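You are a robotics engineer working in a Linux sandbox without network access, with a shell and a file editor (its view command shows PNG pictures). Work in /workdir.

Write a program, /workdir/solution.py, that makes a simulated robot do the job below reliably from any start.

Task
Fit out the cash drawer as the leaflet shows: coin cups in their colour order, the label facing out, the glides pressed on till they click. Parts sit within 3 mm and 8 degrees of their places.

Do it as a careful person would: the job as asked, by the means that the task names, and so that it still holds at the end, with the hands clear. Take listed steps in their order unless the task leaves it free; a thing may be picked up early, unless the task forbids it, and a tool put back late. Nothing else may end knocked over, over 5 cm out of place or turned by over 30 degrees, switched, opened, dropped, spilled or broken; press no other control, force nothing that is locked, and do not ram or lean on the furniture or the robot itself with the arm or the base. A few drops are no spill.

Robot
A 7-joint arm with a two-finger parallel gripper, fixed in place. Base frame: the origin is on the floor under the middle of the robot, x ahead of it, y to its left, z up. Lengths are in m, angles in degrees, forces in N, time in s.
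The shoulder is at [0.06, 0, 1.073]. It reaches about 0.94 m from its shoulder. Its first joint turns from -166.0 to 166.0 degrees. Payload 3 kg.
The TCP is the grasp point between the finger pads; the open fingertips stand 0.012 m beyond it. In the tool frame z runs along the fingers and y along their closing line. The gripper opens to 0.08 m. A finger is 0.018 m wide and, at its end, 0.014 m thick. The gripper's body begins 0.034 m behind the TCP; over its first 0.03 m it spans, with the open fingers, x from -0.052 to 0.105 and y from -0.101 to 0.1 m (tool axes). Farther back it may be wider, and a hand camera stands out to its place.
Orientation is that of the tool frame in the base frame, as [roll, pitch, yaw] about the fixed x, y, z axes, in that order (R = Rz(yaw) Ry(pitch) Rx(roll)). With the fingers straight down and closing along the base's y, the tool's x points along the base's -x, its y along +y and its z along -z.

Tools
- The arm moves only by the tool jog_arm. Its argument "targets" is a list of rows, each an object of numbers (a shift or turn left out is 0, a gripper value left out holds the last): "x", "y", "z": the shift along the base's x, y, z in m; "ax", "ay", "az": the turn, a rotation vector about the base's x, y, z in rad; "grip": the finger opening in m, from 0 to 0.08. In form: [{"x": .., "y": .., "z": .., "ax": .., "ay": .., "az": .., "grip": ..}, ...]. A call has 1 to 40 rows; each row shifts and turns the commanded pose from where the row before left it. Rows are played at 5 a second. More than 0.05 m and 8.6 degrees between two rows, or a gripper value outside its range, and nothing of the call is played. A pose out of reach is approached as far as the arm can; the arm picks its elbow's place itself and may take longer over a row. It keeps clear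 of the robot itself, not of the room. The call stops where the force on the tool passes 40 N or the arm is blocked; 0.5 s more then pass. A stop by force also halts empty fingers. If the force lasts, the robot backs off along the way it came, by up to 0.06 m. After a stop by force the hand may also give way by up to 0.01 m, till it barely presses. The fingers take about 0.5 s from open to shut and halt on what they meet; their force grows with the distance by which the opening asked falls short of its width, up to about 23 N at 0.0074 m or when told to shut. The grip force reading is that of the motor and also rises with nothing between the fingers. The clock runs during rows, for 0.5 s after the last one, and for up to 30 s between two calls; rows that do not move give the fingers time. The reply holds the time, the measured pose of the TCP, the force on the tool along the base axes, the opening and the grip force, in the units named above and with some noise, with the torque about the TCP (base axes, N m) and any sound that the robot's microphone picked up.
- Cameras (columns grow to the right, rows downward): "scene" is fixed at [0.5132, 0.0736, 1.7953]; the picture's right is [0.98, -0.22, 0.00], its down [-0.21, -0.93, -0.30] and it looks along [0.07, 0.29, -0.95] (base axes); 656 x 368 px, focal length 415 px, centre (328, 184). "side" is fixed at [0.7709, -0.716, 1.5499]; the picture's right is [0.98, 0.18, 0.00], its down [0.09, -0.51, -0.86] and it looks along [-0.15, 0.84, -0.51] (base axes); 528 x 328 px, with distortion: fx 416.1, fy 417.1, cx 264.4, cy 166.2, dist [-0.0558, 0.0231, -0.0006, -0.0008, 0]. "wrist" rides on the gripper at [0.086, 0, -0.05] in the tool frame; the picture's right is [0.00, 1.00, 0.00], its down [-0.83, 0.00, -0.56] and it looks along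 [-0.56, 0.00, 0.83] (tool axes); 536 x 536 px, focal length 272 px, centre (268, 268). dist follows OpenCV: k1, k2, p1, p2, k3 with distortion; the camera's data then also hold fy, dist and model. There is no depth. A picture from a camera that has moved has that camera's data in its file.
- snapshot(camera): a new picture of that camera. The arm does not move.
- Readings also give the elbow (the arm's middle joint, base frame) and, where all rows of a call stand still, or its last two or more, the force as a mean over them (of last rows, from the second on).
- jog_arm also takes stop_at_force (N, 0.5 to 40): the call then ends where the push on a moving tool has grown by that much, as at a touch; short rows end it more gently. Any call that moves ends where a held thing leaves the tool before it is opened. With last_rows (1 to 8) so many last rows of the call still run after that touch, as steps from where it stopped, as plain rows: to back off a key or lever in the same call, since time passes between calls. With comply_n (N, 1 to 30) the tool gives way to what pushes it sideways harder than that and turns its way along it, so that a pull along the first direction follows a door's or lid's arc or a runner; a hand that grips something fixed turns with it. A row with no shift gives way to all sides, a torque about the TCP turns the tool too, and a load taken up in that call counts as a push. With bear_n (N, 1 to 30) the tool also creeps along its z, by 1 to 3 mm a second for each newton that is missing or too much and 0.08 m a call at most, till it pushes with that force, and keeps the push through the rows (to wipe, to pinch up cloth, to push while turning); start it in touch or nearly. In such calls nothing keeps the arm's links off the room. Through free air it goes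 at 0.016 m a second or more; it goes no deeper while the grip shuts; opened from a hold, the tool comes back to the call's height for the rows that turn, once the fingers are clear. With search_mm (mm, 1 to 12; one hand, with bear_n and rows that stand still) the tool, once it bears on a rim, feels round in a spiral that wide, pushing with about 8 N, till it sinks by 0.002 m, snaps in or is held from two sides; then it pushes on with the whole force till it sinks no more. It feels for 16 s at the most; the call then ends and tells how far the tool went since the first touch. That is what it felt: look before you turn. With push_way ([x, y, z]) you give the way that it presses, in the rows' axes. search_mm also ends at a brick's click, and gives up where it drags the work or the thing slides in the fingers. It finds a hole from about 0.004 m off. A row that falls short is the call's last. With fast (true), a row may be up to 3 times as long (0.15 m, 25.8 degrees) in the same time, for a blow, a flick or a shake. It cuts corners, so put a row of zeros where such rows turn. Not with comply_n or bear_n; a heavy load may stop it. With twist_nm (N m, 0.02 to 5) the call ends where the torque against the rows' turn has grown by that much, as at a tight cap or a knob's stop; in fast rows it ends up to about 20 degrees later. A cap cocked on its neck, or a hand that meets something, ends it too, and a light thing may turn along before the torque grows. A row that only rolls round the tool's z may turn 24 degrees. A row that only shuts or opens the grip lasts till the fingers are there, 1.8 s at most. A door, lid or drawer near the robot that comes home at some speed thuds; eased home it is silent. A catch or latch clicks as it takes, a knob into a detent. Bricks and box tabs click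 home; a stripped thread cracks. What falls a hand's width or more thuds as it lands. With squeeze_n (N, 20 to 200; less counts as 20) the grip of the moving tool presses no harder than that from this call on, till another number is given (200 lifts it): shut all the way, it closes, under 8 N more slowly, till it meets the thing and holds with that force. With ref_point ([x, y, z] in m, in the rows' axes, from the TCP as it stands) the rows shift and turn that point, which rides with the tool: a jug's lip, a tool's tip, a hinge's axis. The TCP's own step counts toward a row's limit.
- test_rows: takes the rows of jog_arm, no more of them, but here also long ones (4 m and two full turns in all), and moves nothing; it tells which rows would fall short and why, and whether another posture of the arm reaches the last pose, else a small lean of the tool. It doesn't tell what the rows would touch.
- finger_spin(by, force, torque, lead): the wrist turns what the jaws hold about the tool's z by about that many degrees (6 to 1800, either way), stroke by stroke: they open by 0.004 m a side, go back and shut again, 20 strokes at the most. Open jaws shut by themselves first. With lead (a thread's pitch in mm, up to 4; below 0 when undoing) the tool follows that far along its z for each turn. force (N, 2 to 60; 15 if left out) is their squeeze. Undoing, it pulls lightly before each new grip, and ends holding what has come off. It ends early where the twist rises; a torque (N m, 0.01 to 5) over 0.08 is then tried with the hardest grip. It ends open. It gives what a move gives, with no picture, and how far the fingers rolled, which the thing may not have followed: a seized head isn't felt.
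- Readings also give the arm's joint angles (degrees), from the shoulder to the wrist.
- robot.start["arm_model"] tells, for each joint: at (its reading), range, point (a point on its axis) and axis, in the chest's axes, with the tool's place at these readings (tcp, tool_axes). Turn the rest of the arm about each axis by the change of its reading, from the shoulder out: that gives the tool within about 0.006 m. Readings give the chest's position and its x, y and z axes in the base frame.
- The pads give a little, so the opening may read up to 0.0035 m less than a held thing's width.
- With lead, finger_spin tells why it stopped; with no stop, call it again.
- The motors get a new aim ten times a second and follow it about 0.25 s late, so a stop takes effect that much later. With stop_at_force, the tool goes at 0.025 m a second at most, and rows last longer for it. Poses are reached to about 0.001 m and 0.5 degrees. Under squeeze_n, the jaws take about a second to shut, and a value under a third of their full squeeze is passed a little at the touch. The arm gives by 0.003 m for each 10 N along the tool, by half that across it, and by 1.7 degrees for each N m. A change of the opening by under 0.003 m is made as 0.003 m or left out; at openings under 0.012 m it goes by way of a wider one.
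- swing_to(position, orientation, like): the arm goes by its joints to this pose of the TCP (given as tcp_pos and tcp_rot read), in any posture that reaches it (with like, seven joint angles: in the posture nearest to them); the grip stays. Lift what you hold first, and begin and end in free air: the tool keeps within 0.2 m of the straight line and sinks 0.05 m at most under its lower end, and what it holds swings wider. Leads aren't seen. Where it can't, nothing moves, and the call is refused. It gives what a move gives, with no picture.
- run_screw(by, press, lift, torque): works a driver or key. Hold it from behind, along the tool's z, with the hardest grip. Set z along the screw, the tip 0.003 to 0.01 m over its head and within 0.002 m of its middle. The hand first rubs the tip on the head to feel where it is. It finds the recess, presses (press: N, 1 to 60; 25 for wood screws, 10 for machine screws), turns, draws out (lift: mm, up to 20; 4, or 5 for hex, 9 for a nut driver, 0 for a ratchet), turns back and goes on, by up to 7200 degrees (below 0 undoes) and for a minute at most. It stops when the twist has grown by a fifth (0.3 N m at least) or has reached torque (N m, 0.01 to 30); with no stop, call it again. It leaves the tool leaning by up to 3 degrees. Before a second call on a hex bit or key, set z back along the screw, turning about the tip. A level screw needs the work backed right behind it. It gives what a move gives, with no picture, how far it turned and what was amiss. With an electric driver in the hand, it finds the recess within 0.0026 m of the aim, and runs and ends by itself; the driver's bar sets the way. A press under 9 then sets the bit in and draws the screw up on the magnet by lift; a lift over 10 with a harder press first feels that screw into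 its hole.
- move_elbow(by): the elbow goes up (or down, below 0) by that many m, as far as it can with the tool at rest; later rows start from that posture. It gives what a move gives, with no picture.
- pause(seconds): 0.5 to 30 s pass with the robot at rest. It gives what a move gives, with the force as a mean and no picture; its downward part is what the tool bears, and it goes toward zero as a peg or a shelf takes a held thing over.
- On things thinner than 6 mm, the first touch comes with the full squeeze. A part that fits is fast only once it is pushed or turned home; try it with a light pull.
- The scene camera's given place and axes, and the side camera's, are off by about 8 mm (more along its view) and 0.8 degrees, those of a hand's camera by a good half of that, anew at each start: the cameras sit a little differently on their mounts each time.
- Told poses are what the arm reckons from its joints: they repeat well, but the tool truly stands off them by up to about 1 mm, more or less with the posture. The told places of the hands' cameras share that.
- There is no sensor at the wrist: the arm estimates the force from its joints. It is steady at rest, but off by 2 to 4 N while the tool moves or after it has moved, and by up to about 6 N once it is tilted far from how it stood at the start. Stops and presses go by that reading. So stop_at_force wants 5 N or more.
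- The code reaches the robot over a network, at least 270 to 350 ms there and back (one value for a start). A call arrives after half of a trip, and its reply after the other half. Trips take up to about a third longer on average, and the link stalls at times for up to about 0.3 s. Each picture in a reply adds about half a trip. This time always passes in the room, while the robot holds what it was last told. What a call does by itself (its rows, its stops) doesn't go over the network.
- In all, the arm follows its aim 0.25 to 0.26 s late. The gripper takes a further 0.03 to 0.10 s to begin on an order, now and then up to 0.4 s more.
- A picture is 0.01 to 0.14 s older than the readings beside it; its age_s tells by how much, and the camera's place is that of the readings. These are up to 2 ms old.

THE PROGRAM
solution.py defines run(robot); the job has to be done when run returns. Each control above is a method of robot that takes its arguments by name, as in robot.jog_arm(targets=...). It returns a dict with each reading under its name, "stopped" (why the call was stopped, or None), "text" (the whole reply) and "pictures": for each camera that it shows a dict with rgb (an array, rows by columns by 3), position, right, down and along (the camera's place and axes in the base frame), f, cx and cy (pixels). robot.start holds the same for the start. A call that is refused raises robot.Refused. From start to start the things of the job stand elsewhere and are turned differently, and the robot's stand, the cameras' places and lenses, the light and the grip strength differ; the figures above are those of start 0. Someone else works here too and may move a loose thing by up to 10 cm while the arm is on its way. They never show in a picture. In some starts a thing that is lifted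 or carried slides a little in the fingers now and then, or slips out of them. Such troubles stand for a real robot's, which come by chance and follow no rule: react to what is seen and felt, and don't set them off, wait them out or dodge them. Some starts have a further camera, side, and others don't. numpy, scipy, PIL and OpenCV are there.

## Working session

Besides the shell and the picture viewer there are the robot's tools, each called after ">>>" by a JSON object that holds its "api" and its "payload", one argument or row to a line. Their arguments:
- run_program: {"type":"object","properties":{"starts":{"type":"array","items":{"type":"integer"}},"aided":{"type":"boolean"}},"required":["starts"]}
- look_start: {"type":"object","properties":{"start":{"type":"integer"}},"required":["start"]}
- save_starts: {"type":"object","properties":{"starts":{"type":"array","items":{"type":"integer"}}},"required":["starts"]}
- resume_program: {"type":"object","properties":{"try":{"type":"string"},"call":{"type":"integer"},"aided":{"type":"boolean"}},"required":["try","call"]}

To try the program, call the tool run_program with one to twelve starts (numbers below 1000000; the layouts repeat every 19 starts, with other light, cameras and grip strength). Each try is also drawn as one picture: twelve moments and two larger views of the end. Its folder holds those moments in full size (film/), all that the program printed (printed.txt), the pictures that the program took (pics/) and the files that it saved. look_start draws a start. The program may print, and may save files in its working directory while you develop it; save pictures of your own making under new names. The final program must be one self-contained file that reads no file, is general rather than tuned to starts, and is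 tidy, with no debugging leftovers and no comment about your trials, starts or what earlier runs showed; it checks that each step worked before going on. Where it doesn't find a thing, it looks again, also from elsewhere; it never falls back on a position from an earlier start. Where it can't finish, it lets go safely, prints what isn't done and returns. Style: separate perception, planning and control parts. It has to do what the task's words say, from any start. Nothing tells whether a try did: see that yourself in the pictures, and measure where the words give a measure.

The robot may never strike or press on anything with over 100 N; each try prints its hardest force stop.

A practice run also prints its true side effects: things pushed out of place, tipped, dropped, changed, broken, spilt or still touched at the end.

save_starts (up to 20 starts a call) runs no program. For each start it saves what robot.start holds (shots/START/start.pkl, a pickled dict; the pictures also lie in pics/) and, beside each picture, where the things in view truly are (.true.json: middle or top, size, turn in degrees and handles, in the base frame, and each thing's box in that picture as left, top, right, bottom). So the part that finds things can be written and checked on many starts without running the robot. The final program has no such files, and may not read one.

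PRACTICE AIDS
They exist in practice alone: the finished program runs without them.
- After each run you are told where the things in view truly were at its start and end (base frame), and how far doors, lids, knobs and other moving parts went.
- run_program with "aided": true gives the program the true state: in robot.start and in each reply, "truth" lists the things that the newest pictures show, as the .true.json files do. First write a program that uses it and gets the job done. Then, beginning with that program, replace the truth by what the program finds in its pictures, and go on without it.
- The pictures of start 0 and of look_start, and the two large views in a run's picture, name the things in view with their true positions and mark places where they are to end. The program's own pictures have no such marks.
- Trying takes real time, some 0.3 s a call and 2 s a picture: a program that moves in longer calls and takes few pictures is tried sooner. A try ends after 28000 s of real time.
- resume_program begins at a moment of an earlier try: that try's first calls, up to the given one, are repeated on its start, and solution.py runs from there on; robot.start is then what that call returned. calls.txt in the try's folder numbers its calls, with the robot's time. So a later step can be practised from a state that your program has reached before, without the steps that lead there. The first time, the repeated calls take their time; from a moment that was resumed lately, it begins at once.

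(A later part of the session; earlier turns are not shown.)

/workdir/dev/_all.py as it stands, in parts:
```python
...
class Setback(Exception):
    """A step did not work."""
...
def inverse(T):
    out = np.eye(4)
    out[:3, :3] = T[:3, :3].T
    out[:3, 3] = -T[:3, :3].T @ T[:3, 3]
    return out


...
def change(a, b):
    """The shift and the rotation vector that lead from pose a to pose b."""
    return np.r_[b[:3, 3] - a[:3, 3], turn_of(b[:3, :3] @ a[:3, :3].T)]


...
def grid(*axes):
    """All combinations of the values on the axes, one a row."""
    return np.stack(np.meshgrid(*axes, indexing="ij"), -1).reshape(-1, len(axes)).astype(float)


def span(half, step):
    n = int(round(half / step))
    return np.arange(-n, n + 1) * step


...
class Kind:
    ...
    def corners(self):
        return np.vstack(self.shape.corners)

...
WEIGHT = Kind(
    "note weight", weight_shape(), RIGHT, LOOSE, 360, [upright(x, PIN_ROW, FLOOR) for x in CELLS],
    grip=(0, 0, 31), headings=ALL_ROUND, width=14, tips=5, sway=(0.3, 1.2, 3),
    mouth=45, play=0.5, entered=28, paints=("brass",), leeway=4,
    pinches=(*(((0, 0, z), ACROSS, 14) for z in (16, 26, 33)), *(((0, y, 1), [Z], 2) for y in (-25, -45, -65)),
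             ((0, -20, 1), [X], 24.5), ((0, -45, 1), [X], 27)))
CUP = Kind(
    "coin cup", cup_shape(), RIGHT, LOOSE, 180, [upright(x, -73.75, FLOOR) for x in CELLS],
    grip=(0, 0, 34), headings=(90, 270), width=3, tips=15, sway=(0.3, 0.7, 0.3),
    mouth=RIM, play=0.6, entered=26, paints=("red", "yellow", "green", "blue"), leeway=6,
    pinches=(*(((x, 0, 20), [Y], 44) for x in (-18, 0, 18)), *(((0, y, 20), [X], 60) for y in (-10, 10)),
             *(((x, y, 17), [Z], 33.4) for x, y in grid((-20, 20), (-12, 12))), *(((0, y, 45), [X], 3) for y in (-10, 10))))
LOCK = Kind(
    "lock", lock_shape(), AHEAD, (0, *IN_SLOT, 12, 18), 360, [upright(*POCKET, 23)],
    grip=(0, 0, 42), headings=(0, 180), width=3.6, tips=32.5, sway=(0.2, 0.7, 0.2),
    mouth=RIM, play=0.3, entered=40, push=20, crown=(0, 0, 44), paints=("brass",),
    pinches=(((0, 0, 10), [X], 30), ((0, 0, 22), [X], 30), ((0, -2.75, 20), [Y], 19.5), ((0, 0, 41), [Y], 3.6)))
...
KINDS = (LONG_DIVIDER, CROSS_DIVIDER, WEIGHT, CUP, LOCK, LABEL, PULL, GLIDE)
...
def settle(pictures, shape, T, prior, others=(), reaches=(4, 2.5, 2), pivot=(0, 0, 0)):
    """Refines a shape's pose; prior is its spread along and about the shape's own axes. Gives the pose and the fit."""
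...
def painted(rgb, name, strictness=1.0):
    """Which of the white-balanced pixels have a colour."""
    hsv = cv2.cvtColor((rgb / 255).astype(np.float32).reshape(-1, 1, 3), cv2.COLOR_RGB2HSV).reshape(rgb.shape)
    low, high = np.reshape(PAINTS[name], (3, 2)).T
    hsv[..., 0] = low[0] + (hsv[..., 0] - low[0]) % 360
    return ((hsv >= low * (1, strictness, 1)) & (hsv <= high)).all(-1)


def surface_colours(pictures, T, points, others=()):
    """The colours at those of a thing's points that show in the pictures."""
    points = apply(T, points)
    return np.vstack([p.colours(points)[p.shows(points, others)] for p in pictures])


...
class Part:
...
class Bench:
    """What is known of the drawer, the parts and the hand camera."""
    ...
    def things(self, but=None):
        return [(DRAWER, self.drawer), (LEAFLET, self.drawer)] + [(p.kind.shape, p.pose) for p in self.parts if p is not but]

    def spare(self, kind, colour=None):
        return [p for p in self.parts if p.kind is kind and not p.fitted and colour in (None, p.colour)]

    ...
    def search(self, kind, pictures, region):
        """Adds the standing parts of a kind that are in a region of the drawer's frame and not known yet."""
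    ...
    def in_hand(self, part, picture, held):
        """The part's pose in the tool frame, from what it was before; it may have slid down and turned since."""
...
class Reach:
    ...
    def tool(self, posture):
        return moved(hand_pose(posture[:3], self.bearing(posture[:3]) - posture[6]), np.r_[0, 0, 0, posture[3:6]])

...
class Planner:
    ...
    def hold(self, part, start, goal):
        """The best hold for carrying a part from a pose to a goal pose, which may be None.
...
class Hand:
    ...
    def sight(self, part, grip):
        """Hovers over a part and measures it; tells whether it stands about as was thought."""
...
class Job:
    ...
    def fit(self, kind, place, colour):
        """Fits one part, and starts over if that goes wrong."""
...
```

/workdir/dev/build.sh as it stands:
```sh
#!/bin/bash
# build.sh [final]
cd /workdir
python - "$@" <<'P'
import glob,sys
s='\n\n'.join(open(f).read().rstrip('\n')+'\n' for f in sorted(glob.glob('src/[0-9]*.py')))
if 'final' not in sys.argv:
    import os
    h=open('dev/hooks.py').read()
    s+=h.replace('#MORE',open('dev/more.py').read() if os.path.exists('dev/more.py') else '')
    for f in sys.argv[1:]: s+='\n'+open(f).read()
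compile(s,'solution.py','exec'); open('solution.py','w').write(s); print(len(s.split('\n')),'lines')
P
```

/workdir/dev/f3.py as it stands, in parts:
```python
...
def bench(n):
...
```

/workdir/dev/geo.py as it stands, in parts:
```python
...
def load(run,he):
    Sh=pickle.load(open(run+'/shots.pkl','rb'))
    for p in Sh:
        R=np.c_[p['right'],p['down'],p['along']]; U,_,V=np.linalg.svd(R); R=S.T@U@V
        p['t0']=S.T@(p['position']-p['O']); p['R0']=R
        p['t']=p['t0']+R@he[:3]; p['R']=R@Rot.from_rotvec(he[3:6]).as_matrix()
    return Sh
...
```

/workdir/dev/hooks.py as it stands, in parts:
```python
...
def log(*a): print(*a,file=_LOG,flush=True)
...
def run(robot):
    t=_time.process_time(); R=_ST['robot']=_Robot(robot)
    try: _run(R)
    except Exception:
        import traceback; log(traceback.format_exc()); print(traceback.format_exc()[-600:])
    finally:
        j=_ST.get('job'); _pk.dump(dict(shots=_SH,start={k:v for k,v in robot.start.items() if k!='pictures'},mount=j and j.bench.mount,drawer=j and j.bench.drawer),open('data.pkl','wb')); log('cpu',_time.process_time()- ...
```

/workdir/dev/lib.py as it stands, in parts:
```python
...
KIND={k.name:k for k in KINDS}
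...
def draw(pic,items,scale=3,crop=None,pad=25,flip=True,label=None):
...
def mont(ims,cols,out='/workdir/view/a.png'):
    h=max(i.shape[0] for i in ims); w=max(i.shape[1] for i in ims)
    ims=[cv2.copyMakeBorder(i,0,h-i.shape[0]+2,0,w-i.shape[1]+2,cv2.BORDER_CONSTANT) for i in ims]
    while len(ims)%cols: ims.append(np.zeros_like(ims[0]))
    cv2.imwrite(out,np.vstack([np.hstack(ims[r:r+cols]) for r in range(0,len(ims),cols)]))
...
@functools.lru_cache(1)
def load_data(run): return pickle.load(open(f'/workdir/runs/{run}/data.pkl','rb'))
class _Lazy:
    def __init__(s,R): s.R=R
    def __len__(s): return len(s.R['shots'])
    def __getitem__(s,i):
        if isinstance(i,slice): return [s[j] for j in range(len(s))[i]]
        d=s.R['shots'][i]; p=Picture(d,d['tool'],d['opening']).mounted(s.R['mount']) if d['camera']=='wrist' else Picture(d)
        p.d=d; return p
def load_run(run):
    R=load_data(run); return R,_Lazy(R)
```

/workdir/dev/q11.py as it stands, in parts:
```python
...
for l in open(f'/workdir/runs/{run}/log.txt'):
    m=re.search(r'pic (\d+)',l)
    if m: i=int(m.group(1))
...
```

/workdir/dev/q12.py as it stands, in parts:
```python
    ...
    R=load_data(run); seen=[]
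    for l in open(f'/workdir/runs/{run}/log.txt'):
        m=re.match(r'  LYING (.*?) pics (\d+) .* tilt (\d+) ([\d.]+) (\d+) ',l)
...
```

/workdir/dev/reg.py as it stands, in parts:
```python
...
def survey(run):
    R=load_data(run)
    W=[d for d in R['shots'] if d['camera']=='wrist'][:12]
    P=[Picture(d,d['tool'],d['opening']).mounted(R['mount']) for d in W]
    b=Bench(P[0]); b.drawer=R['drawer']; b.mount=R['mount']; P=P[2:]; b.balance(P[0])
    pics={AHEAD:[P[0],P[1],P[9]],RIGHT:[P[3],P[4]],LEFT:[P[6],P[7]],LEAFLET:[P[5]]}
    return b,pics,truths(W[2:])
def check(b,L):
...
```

```bash
cd /workdir/dev && cat > q16.py <<'P'
from reg import *
import re
for run in sys.argv[1:]:
    R,P=load_run(run); i=None; A={'refit':[],'in_hand':[]}
    for l in open(f'/workdir/runs/{run}/log.txt'):
        m=re.search(r'pic (\d+)',l)
        if m: i=int(m.group(1))
        w=l.split()[0]
        if w in A and R['shots'][i].get('overlay') and R['shots'][i]['overlay'][0][0]=='note weight' and 'False' not in l:
            T=R['shots'][i]['overlay'][0][1]; p=P[i]; b=Bench(p); b.drawer=R['drawer']; part=Part(WEIGHT,T)
            if w=='refit':
                b.parts=[part]; b.white=np.ones(3); U,fit=settle([p],WEIGHT.shape,T,(2,2,.4,0,0,2),b.things(part),(6,4,2.5,2),WEIGHT.grip); A[w].append(np.r_[change(T,U)[[0,1,2,5]],fit.support])
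            else:
                U=p.tool@b.in_hand(part,p,inverse(p.tool)@T); A[w].append(change(T,U))
    for w in A: print(run,w,len(A[w]),np.abs(A[w]).max(0),np.min(A[w],0)[-1].round(2))
P
python q16.py 024_start14 024_start17 024_start26 019_start12
```

```text
024_start14 refit 8 [0.17 0.17 0.12 0.11 0.92] 0.82
024_start14 in_hand 4 [0.35 0.22 0.27 0.27 0.27 0.17] -0.17
024_start17 refit 8 [0.16 0.19 0.11 0.09 0.91] 0.85
024_start17 in_hand 4 [0.26 0.22 0.2  0.24 0.16 0.1 ] -0.08
024_start26 refit 8 [0.09 0.07 0.14 0.07 0.92] 0.85
024_start26 in_hand 4 [0.18 0.12 0.13 0.21 0.2  0.14] -0.14
019_start12 refit 9 [0.13 0.11 0.2  0.42 0.94] 0.84
019_start12 in_hand 5 [1.08 0.19 0.38 0.18 0.38 1.15] -1.15
```

>>> {"api": "run_program", "payload": {
  "starts": [38,39,40,42,43,48],
  "aided": true
}}

```text
start 38: the program ran to its end; ended at 1056 s after 516 calls; force stops 0; side effects: none; picture: runs/027_start38/film.png
truly, at the start (base frame, m): long divider middle [0.342, 0.655, 0.767], turned 45.0 degrees; cross divider middle [0.425, 0.569, 0.767], turned 45.0 degrees; cross divider middle [0.397, 0.598, 0.767], turned 45.0 degrees; cross divider middle [0.368, 0.626, 0.767], turned 45.0 degrees; yellow coin cup middle [0.772, 0.267, 0.775], turned -48.0 degrees; note weight middle [0.759, 0.128, 0.77], turned 31.0 degrees; red coin cup middle [0.664, 0.172, 0.775], turned -45.0 degrees; note weight middle [0.813, 0.154, 0.77], turned 46.0 degrees; green coin cup middle [0.812, 0.326, 0.775], turned -44.0 degrees; note weight middle [0.847, 0.197, 0.77], turned -133.0 degrees; blue coin cup middle [0.72, 0.226, 0.775], turned -55.0 degrees; note weight middle [0.886, 0.266, 0.77], turned -166.0 degrees; drawer lock middle [0.552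, 0.241, 0.767], turned -45.0 degrees; drawer pull middle [0.472, 0.316, 0.759], turned -45.0 degrees; cash label middle [0.398, 0.398, 0.764], turned -45.0 degrees; drawer glide middle [0.238, 0.603, 0.764], turned -8.0 degrees
truly, at the end (base frame, m): long divider middle [0.581, 0.425, 0.768], turned -45.0 degrees; cross divider middle [0.563, 0.509, 0.768], turned 45.0 degrees; cross divider middle [0.614, 0.458, 0.768], turned 45.0 degrees; cross divider middle [0.665, 0.407, 0.768], turned 45.0 degrees; yellow coin cup middle [0.486, 0.482, 0.769], turned -45.0 degrees; note weight middle [0.574, 0.571, 0.764], turned -46.0 degrees; red coin cup middle [0.536, 0.432, 0.769], turned -45.0 degrees; note weight middle [0.625, 0.521, 0.764], turned -46.0 degrees; green coin cup middle [0.587, 0.38, 0.769], turned -45.0 degrees; note weight middle [0.676, 0.469, 0.764], turned -45.0 degrees; blue coin cup middle [0.638, 0.33, 0.769], turned -45.0 degrees; note weight middle [0.726, 0.419, 0.764], turned -46.0 degrees; drawer lock middle [0.597, 0.314, 0.785], turned -45.0 degrees; drawer pull middle [0.514, 0.357, 0.772], turned -45.0 degrees; cash label middle [0.462, 0.436, 0.778], turned -45.0 degrees; drawer glide middle [0.45, 0.514, 0.799], turned -27.0 degrees
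The drawer is fitted out.

start 39: the program ran to its end; ended at 941 s after 470 calls; force stops 0; side effects: none; picture: runs/027_start39/film.png
truly, at the start (base frame, m): long divider middle [0.271, 0.655, 0.767], turned 45.0 degrees; cross divider middle [0.354, 0.569, 0.767], turned 45.0 degrees; cross divider middle [0.326, 0.598, 0.767], turned 45.0 degrees; cross divider middle [0.298, 0.626, 0.767], turned 45.0 degrees; yellow coin cup middle [0.697, 0.275, 0.775], turned -45.0 degrees; note weight middle [0.653, 0.12, 0.77], turned 50.0 degrees; red coin cup middle [0.576, 0.175, 0.775], turned -39.0 degrees; note weight middle [0.714, 0.15, 0.77], turned 38.0 degrees; green coin cup middle [0.752, 0.336, 0.775], turned -53.0 degrees; note weight middle [0.755, 0.195, 0.77], turned 48.0 degrees; blue coin cup middle [0.641, 0.212, 0.775], turned -46.0 degrees; note weight middle [0.819, 0.256, 0.77], turned 45.0 degrees; drawer lock middle [0.481, 0.241, 0.767], turned -45.0 degrees; drawer pull middle [0.401, 0.316, 0.759], turned -45.0 degrees; cash label middle [0.327, 0.398, 0.764], turned -45.0 degrees; drawer glide middle [0.202, 0.632, 0.764], turned -173.0 degrees
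truly, at the end (base frame, m): long divider middle [0.51, 0.425, 0.768], turned -45.0 degrees; cross divider middle [0.493, 0.51, 0.768], turned 45.0 degrees; cross divider middle [0.544, 0.459, 0.768], turned 45.0 degrees; cross divider middle [0.595, 0.408, 0.768], turned 45.0 degrees; yellow coin cup middle [0.414, 0.483, 0.769], turned -45.0 degrees; note weight middle [0.503, 0.571, 0.764], turned -45.0 degrees; red coin cup middle [0.466, 0.432, 0.769], turned -45.0 degrees; note weight middle [0.554, 0.521, 0.764], turned -45.0 degrees; green coin cup middle [0.517, 0.382, 0.769], turned -45.0 degrees; note weight middle [0.604, 0.469, 0.764], turned -45.0 degrees; blue coin cup middle [0.568, 0.33, 0.769], turned -45.0 degrees; note weight middle [0.656, 0.419, 0.764], turned -45.0 degrees; drawer lock middle [0.527, 0.314, 0.785], turned -45.0 degrees; drawer pull middle [0.443, 0.357, 0.772], turned -45.0 degrees; cash label middle [0.39, 0.436, 0.778], turned -45.0 degrees; drawer glide middle [0.709, 0.405, 0.799], turned 147.0 degrees
The drawer is fitted out.

start 40: the program ran to its end; ended at 989 s after 484 calls; force stops 0; side effects: none; picture: runs/027_start40/film.png
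truly, at the start (base frame, m): long divider middle [0.342, 0.585, 0.767], turned 45.0 degrees; cross divider middle [0.425, 0.499, 0.767], turned 45.0 degrees; cross divider middle [0.397, 0.527, 0.767], turned 45.0 degrees; cross divider middle [0.368, 0.555, 0.767], turned 45.0 degrees; yellow coin cup middle [0.766, 0.207, 0.775], turned -45.0 degrees; note weight middle [0.707, 0.015, 0.77], turned 67.0 degrees; red coin cup middle [0.664, 0.106, 0.775], turned -39.0 degrees; note weight middle [0.78, 0.085, 0.77], turned -147.0 degrees; green coin cup middle [0.82, 0.268, 0.775], turned 147.0 degrees; note weight middle [0.818, 0.126, 0.77], turned 43.0 degrees; blue coin cup middle [0.716, 0.153, 0.775], turned -45.0 degrees; note weight middle [0.89, 0.191, 0.77], turned -83.0 degrees; drawer lock middle [0.552, 0.17, 0.767], turned -45.0 degrees; drawer pull middle [0.472, 0.245, 0.759], turned -45.0 degrees; cash label middle [0.398, 0.327, 0.764], turned -45.0 degrees; drawer glide middle [0.285, 0.588, 0.764], turned -155.0 degrees
truly, at the end (base frame, m): long divider middle [0.581, 0.354, 0.768], turned -45.0 degrees; cross divider middle [0.564, 0.439, 0.768], turned 45.0 degrees; cross divider middle [0.614, 0.387, 0.768], turned 45.0 degrees; cross divider middle [0.665, 0.337, 0.768], turned 45.0 degrees; yellow coin cup middle [0.485, 0.412, 0.769], turned -45.0 degrees; note weight middle [0.574, 0.5, 0.764], turned -45.0 degrees; red coin cup middle [0.537, 0.361, 0.769], turned -45.0 degrees; note weight middle [0.624, 0.449, 0.764], turned -45.0 degrees; green coin cup middle [0.587, 0.309, 0.769], turned 135.0 degrees; note weight middle [0.676, 0.399, 0.764], turned -45.0 degrees; blue coin cup middle [0.638, 0.259, 0.769], turned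 -45.0 degrees; note weight middle [0.726, 0.347, 0.764], turned -45.0 degrees; drawer lock middle [0.597, 0.243, 0.785], turned -45.0 degrees; drawer pull middle [0.514, 0.286, 0.772], turned -45.0 degrees; cash label middle [0.461, 0.366, 0.778], turned -45.0 degrees; drawer glide middle [0.561, 0.554, 0.799], turned -167.0 degrees
The drawer is fitted out.

start 42: the program ran to its end; ended at 745 s after 289 calls; force stops 0; side effects: none; picture: runs/027_start42/film.png
truly, at the start (base frame, m): long divider middle [0.2, 0.585, 0.767], turned 45.0 degrees; cross divider middle [0.284, 0.499, 0.767], turned 45.0 degrees; cross divider middle [0.255, 0.527, 0.767], turned 45.0 degrees; cross divider middle [0.227, 0.555, 0.767], turned 45.0 degrees; yellow coin cup middle [0.621, 0.213, 0.775], turned -35.0 degrees; note weight middle [0.597, 0.041, 0.77], turned 40.0 degrees; red coin cup middle [0.523, 0.101, 0.775], turned -45.0 degrees; note weight middle [0.643, 0.1, 0.77], turned 49.0 degrees; green coin cup middle [0.677, 0.256, 0.775], turned -45.0 degrees; note weight middle [0.704, 0.131, 0.77], turned 67.0 degrees; blue coin cup middle [0.56, 0.167, 0.775], turned 130.0 degrees; note weight middle [0.748, 0.186, 0.77], turned 45.0 degrees; drawer lock middle [0.41, 0.17, 0.767], turned -45.0 degrees; drawer pull middle [0.331, 0.245, 0.759], turned -45.0 degrees; cash label middle [0.257, 0.327, 0.764], turned -45.0 degrees; drawer glide middle [0.183, 0.627, 0.764], turned 98.0 degrees
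truly, at the end (base frame, m): long divider middle [0.421, 0.371, 0.793], turned -37.0 degrees; cross divider middle [0.284, 0.499, 0.767], turned 45.0 degrees; cross divider middle [0.255, 0.527, 0.767], turned 45.0 degrees; cross divider middle [0.227, 0.555, 0.767], turned 45.0 degrees; yellow coin cup middle [0.621, 0.213, 0.775], turned -35.0 degrees; note weight middle [0.597, 0.041, 0.77], turned 40.0 degrees; red coin cup middle [0.523, 0.101, 0.775], turned -45.0 degrees; note weight middle [0.643, 0.1, 0.77], turned 49.0 degrees; green coin cup middle [0.677, 0.256, 0.775], turned -45.0 degrees; note weight middle [0.704, 0.131, 0.77], turned 67.0 degrees; blue coin cup middle [0.56, 0.167, 0.775], turned 130.0 degrees; note weight middle [0.748, 0.186, 0.77], turned 45.0 degrees; drawer lock middle [0.41, 0.17, 0.767], turned -45.0 degrees; drawer pull middle [0.331, 0.245, 0.759], turned -45.0 degrees; cash label middle [0.257, 0.327, 0.764], turned -45.0 degrees; drawer glide middle [0.183, 0.627, 0.764], turned 98.0 degrees
Stopped: no long divider was found.
Not fitted: 1 long divider, 3 cross dividers, 4 note weights, 4 coin cups, 1 lock, 1 label, 1 pull, 4 glides.

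start 43: the program ran to its end; ended at 1130 s after 548 calls; force stops 1, the hardest at 40 N; side effects: none; picture: runs/027_start43/film.png
truly, at the start (base frame, m): long divider middle [0.2, 0.514, 0.767], turned 45.0 degrees; cross divider middle [0.284, 0.428, 0.767], turned 45.0 degrees; cross divider middle [0.255, 0.456, 0.767], turned 45.0 degrees; cross divider middle [0.227, 0.484, 0.767], turned 45.0 degrees; yellow coin cup middle [0.625, 0.14, 0.775], turned -44.0 degrees; note weight middle [0.591, -0.06, 0.77], turned -30.0 degrees; red coin cup middle [0.532, 0.008, 0.775], turned 121.0 degrees; note weight middle [0.639, 0.011, 0.77], turned 35.0 degrees; green coin cup middle [0.677, 0.185, 0.775], turned -45.0 degrees; note weight middle [0.695, 0.063, 0.77], turned 52.0 degrees; blue coin cup middle [0.562, 0.075, 0.775], turned -49.0 degrees; note weight middle [0.743, 0.115, 0.77], turned 41.0 degrees; drawer lock middle [0.41, 0.099, 0.767], turned -45.0 degrees; drawer pull middle [0.331, 0.174, 0.759], turned -45.0 degrees; cash label middle [0.257, 0.257, 0.764], turned -45.0 degrees; drawer glide middle [0.139, 0.519, 0.764], turned -22.0 degrees
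truly, at the end (base frame, m): long divider middle [0.439, 0.283, 0.768], turned -45.0 degrees; cross divider middle [0.422, 0.367, 0.768], turned 45.0 degrees; cross divider middle [0.473, 0.316, 0.768], turned 45.0 degrees; cross divider middle [0.523, 0.265, 0.768], turned 45.0 degrees; yellow coin cup middle [0.344, 0.341, 0.769], turned -45.0 degrees; note weight middle [0.432, 0.429, 0.764], turned -45.0 degrees; red coin cup middle [0.395, 0.289, 0.769], turned 135.0 degrees; note weight middle [0.484, 0.378, 0.764], turned -45.0 degrees; green coin cup middle [0.446, 0.239, 0.769], turned -45.0 degrees; note weight middle [0.535, 0.327, 0.764], turned -45.0 degrees; blue coin cup middle [0.497, 0.188, 0.769], turned -45.0 degrees; note weight middle [0.585, 0.276, 0.764], turned -45.0 degrees; drawer lock middle [0.455, 0.172, 0.785], turned -45.0 degrees; drawer pull middle [0.372, 0.216, 0.772], turned -45.0 degrees; cash label middle [0.321, 0.294, 0.778], turned -45.0 degrees; drawer glide middle [0.639, 0.263, 0.799], turned -70.0 degrees
The drawer is fitted out.

start 48: the program ran to its end; ended at 1279 s after 497 calls; force stops 0; side effects: none; picture: runs/027_start48/film.png
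truly, at the start (base frame, m): long divider middle [0.2, 0.585, 0.767], turned 45.0 degrees; cross divider middle [0.284, 0.499, 0.767], turned 45.0 degrees; cross divider middle [0.255, 0.527, 0.767], turned 45.0 degrees; cross divider middle [0.227, 0.555, 0.767], turned 45.0 degrees; yellow coin cup middle [0.619, 0.197, 0.775], turned -39.0 degrees; note weight middle [0.604, 0.029, 0.77], turned 52.0 degrees; red coin cup middle [0.514, 0.086, 0.775], turned -161.0 degrees; note weight middle [0.631, 0.076, 0.77], turned 50.0 degrees; green coin cup middle [0.677, 0.256, 0.775], turned -45.0 degrees; note weight middle [0.706, 0.154, 0.77], turned 44.0 degrees; blue coin cup middle [0.559, 0.152, 0.775], turned -49.0 degrees; note weight middle [0.75, 0.19, 0.77], turned 44.0 degrees; drawer lock middle [0.41, 0.17, 0.767], turned -45.0 degrees; drawer pull middle [0.331, 0.245, 0.759], turned -45.0 degrees; cash label middle [0.257, 0.327, 0.764], turned -45.0 degrees; drawer glide middle [0.131, 0.453, 0.764], turned 46.0 degrees
truly, at the end (base frame, m): long divider middle [0.439, 0.355, 0.768], turned -45.0 degrees; cross divider middle [0.422, 0.439, 0.768], turned 45.0 degrees; cross divider middle [0.473, 0.388, 0.768], turned 45.0 degrees; cross divider middle [0.524, 0.337, 0.768], turned 45.0 degrees; yellow coin cup middle [0.619, 0.197, 0.775], turned -39.0 degrees; note weight middle [0.604, 0.029, 0.77], turned 52.0 degrees; red coin cup middle [0.514, 0.086, 0.775], turned -161.0 degrees; note weight middle [0.631, 0.076, 0.77], turned 50.0 degrees; green coin cup middle [0.677, 0.256, 0.775], turned -45.0 degrees; note weight middle [0.432, 0.501, 0.764], turned -46.0 degrees; blue coin cup middle [0.559, 0.152, 0.775], turned -49.0 degrees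; note weight middle [0.483, 0.45, 0.764], turned -45.0 degrees; drawer lock middle [0.41, 0.17, 0.767], turned -45.0 degrees; drawer pull middle [0.331, 0.245, 0.759], turned -45.0 degrees; cash label middle [0.257, 0.327, 0.764], turned -45.0 degrees; drawer glide middle [0.131, 0.453, 0.764], turned 46.0 degrees
Stopped: the note weight is not where it was.
Not fitted: 2 note weights, 4 coin cups, 1 lock, 1 label, 1 pull, 4 glides.
```

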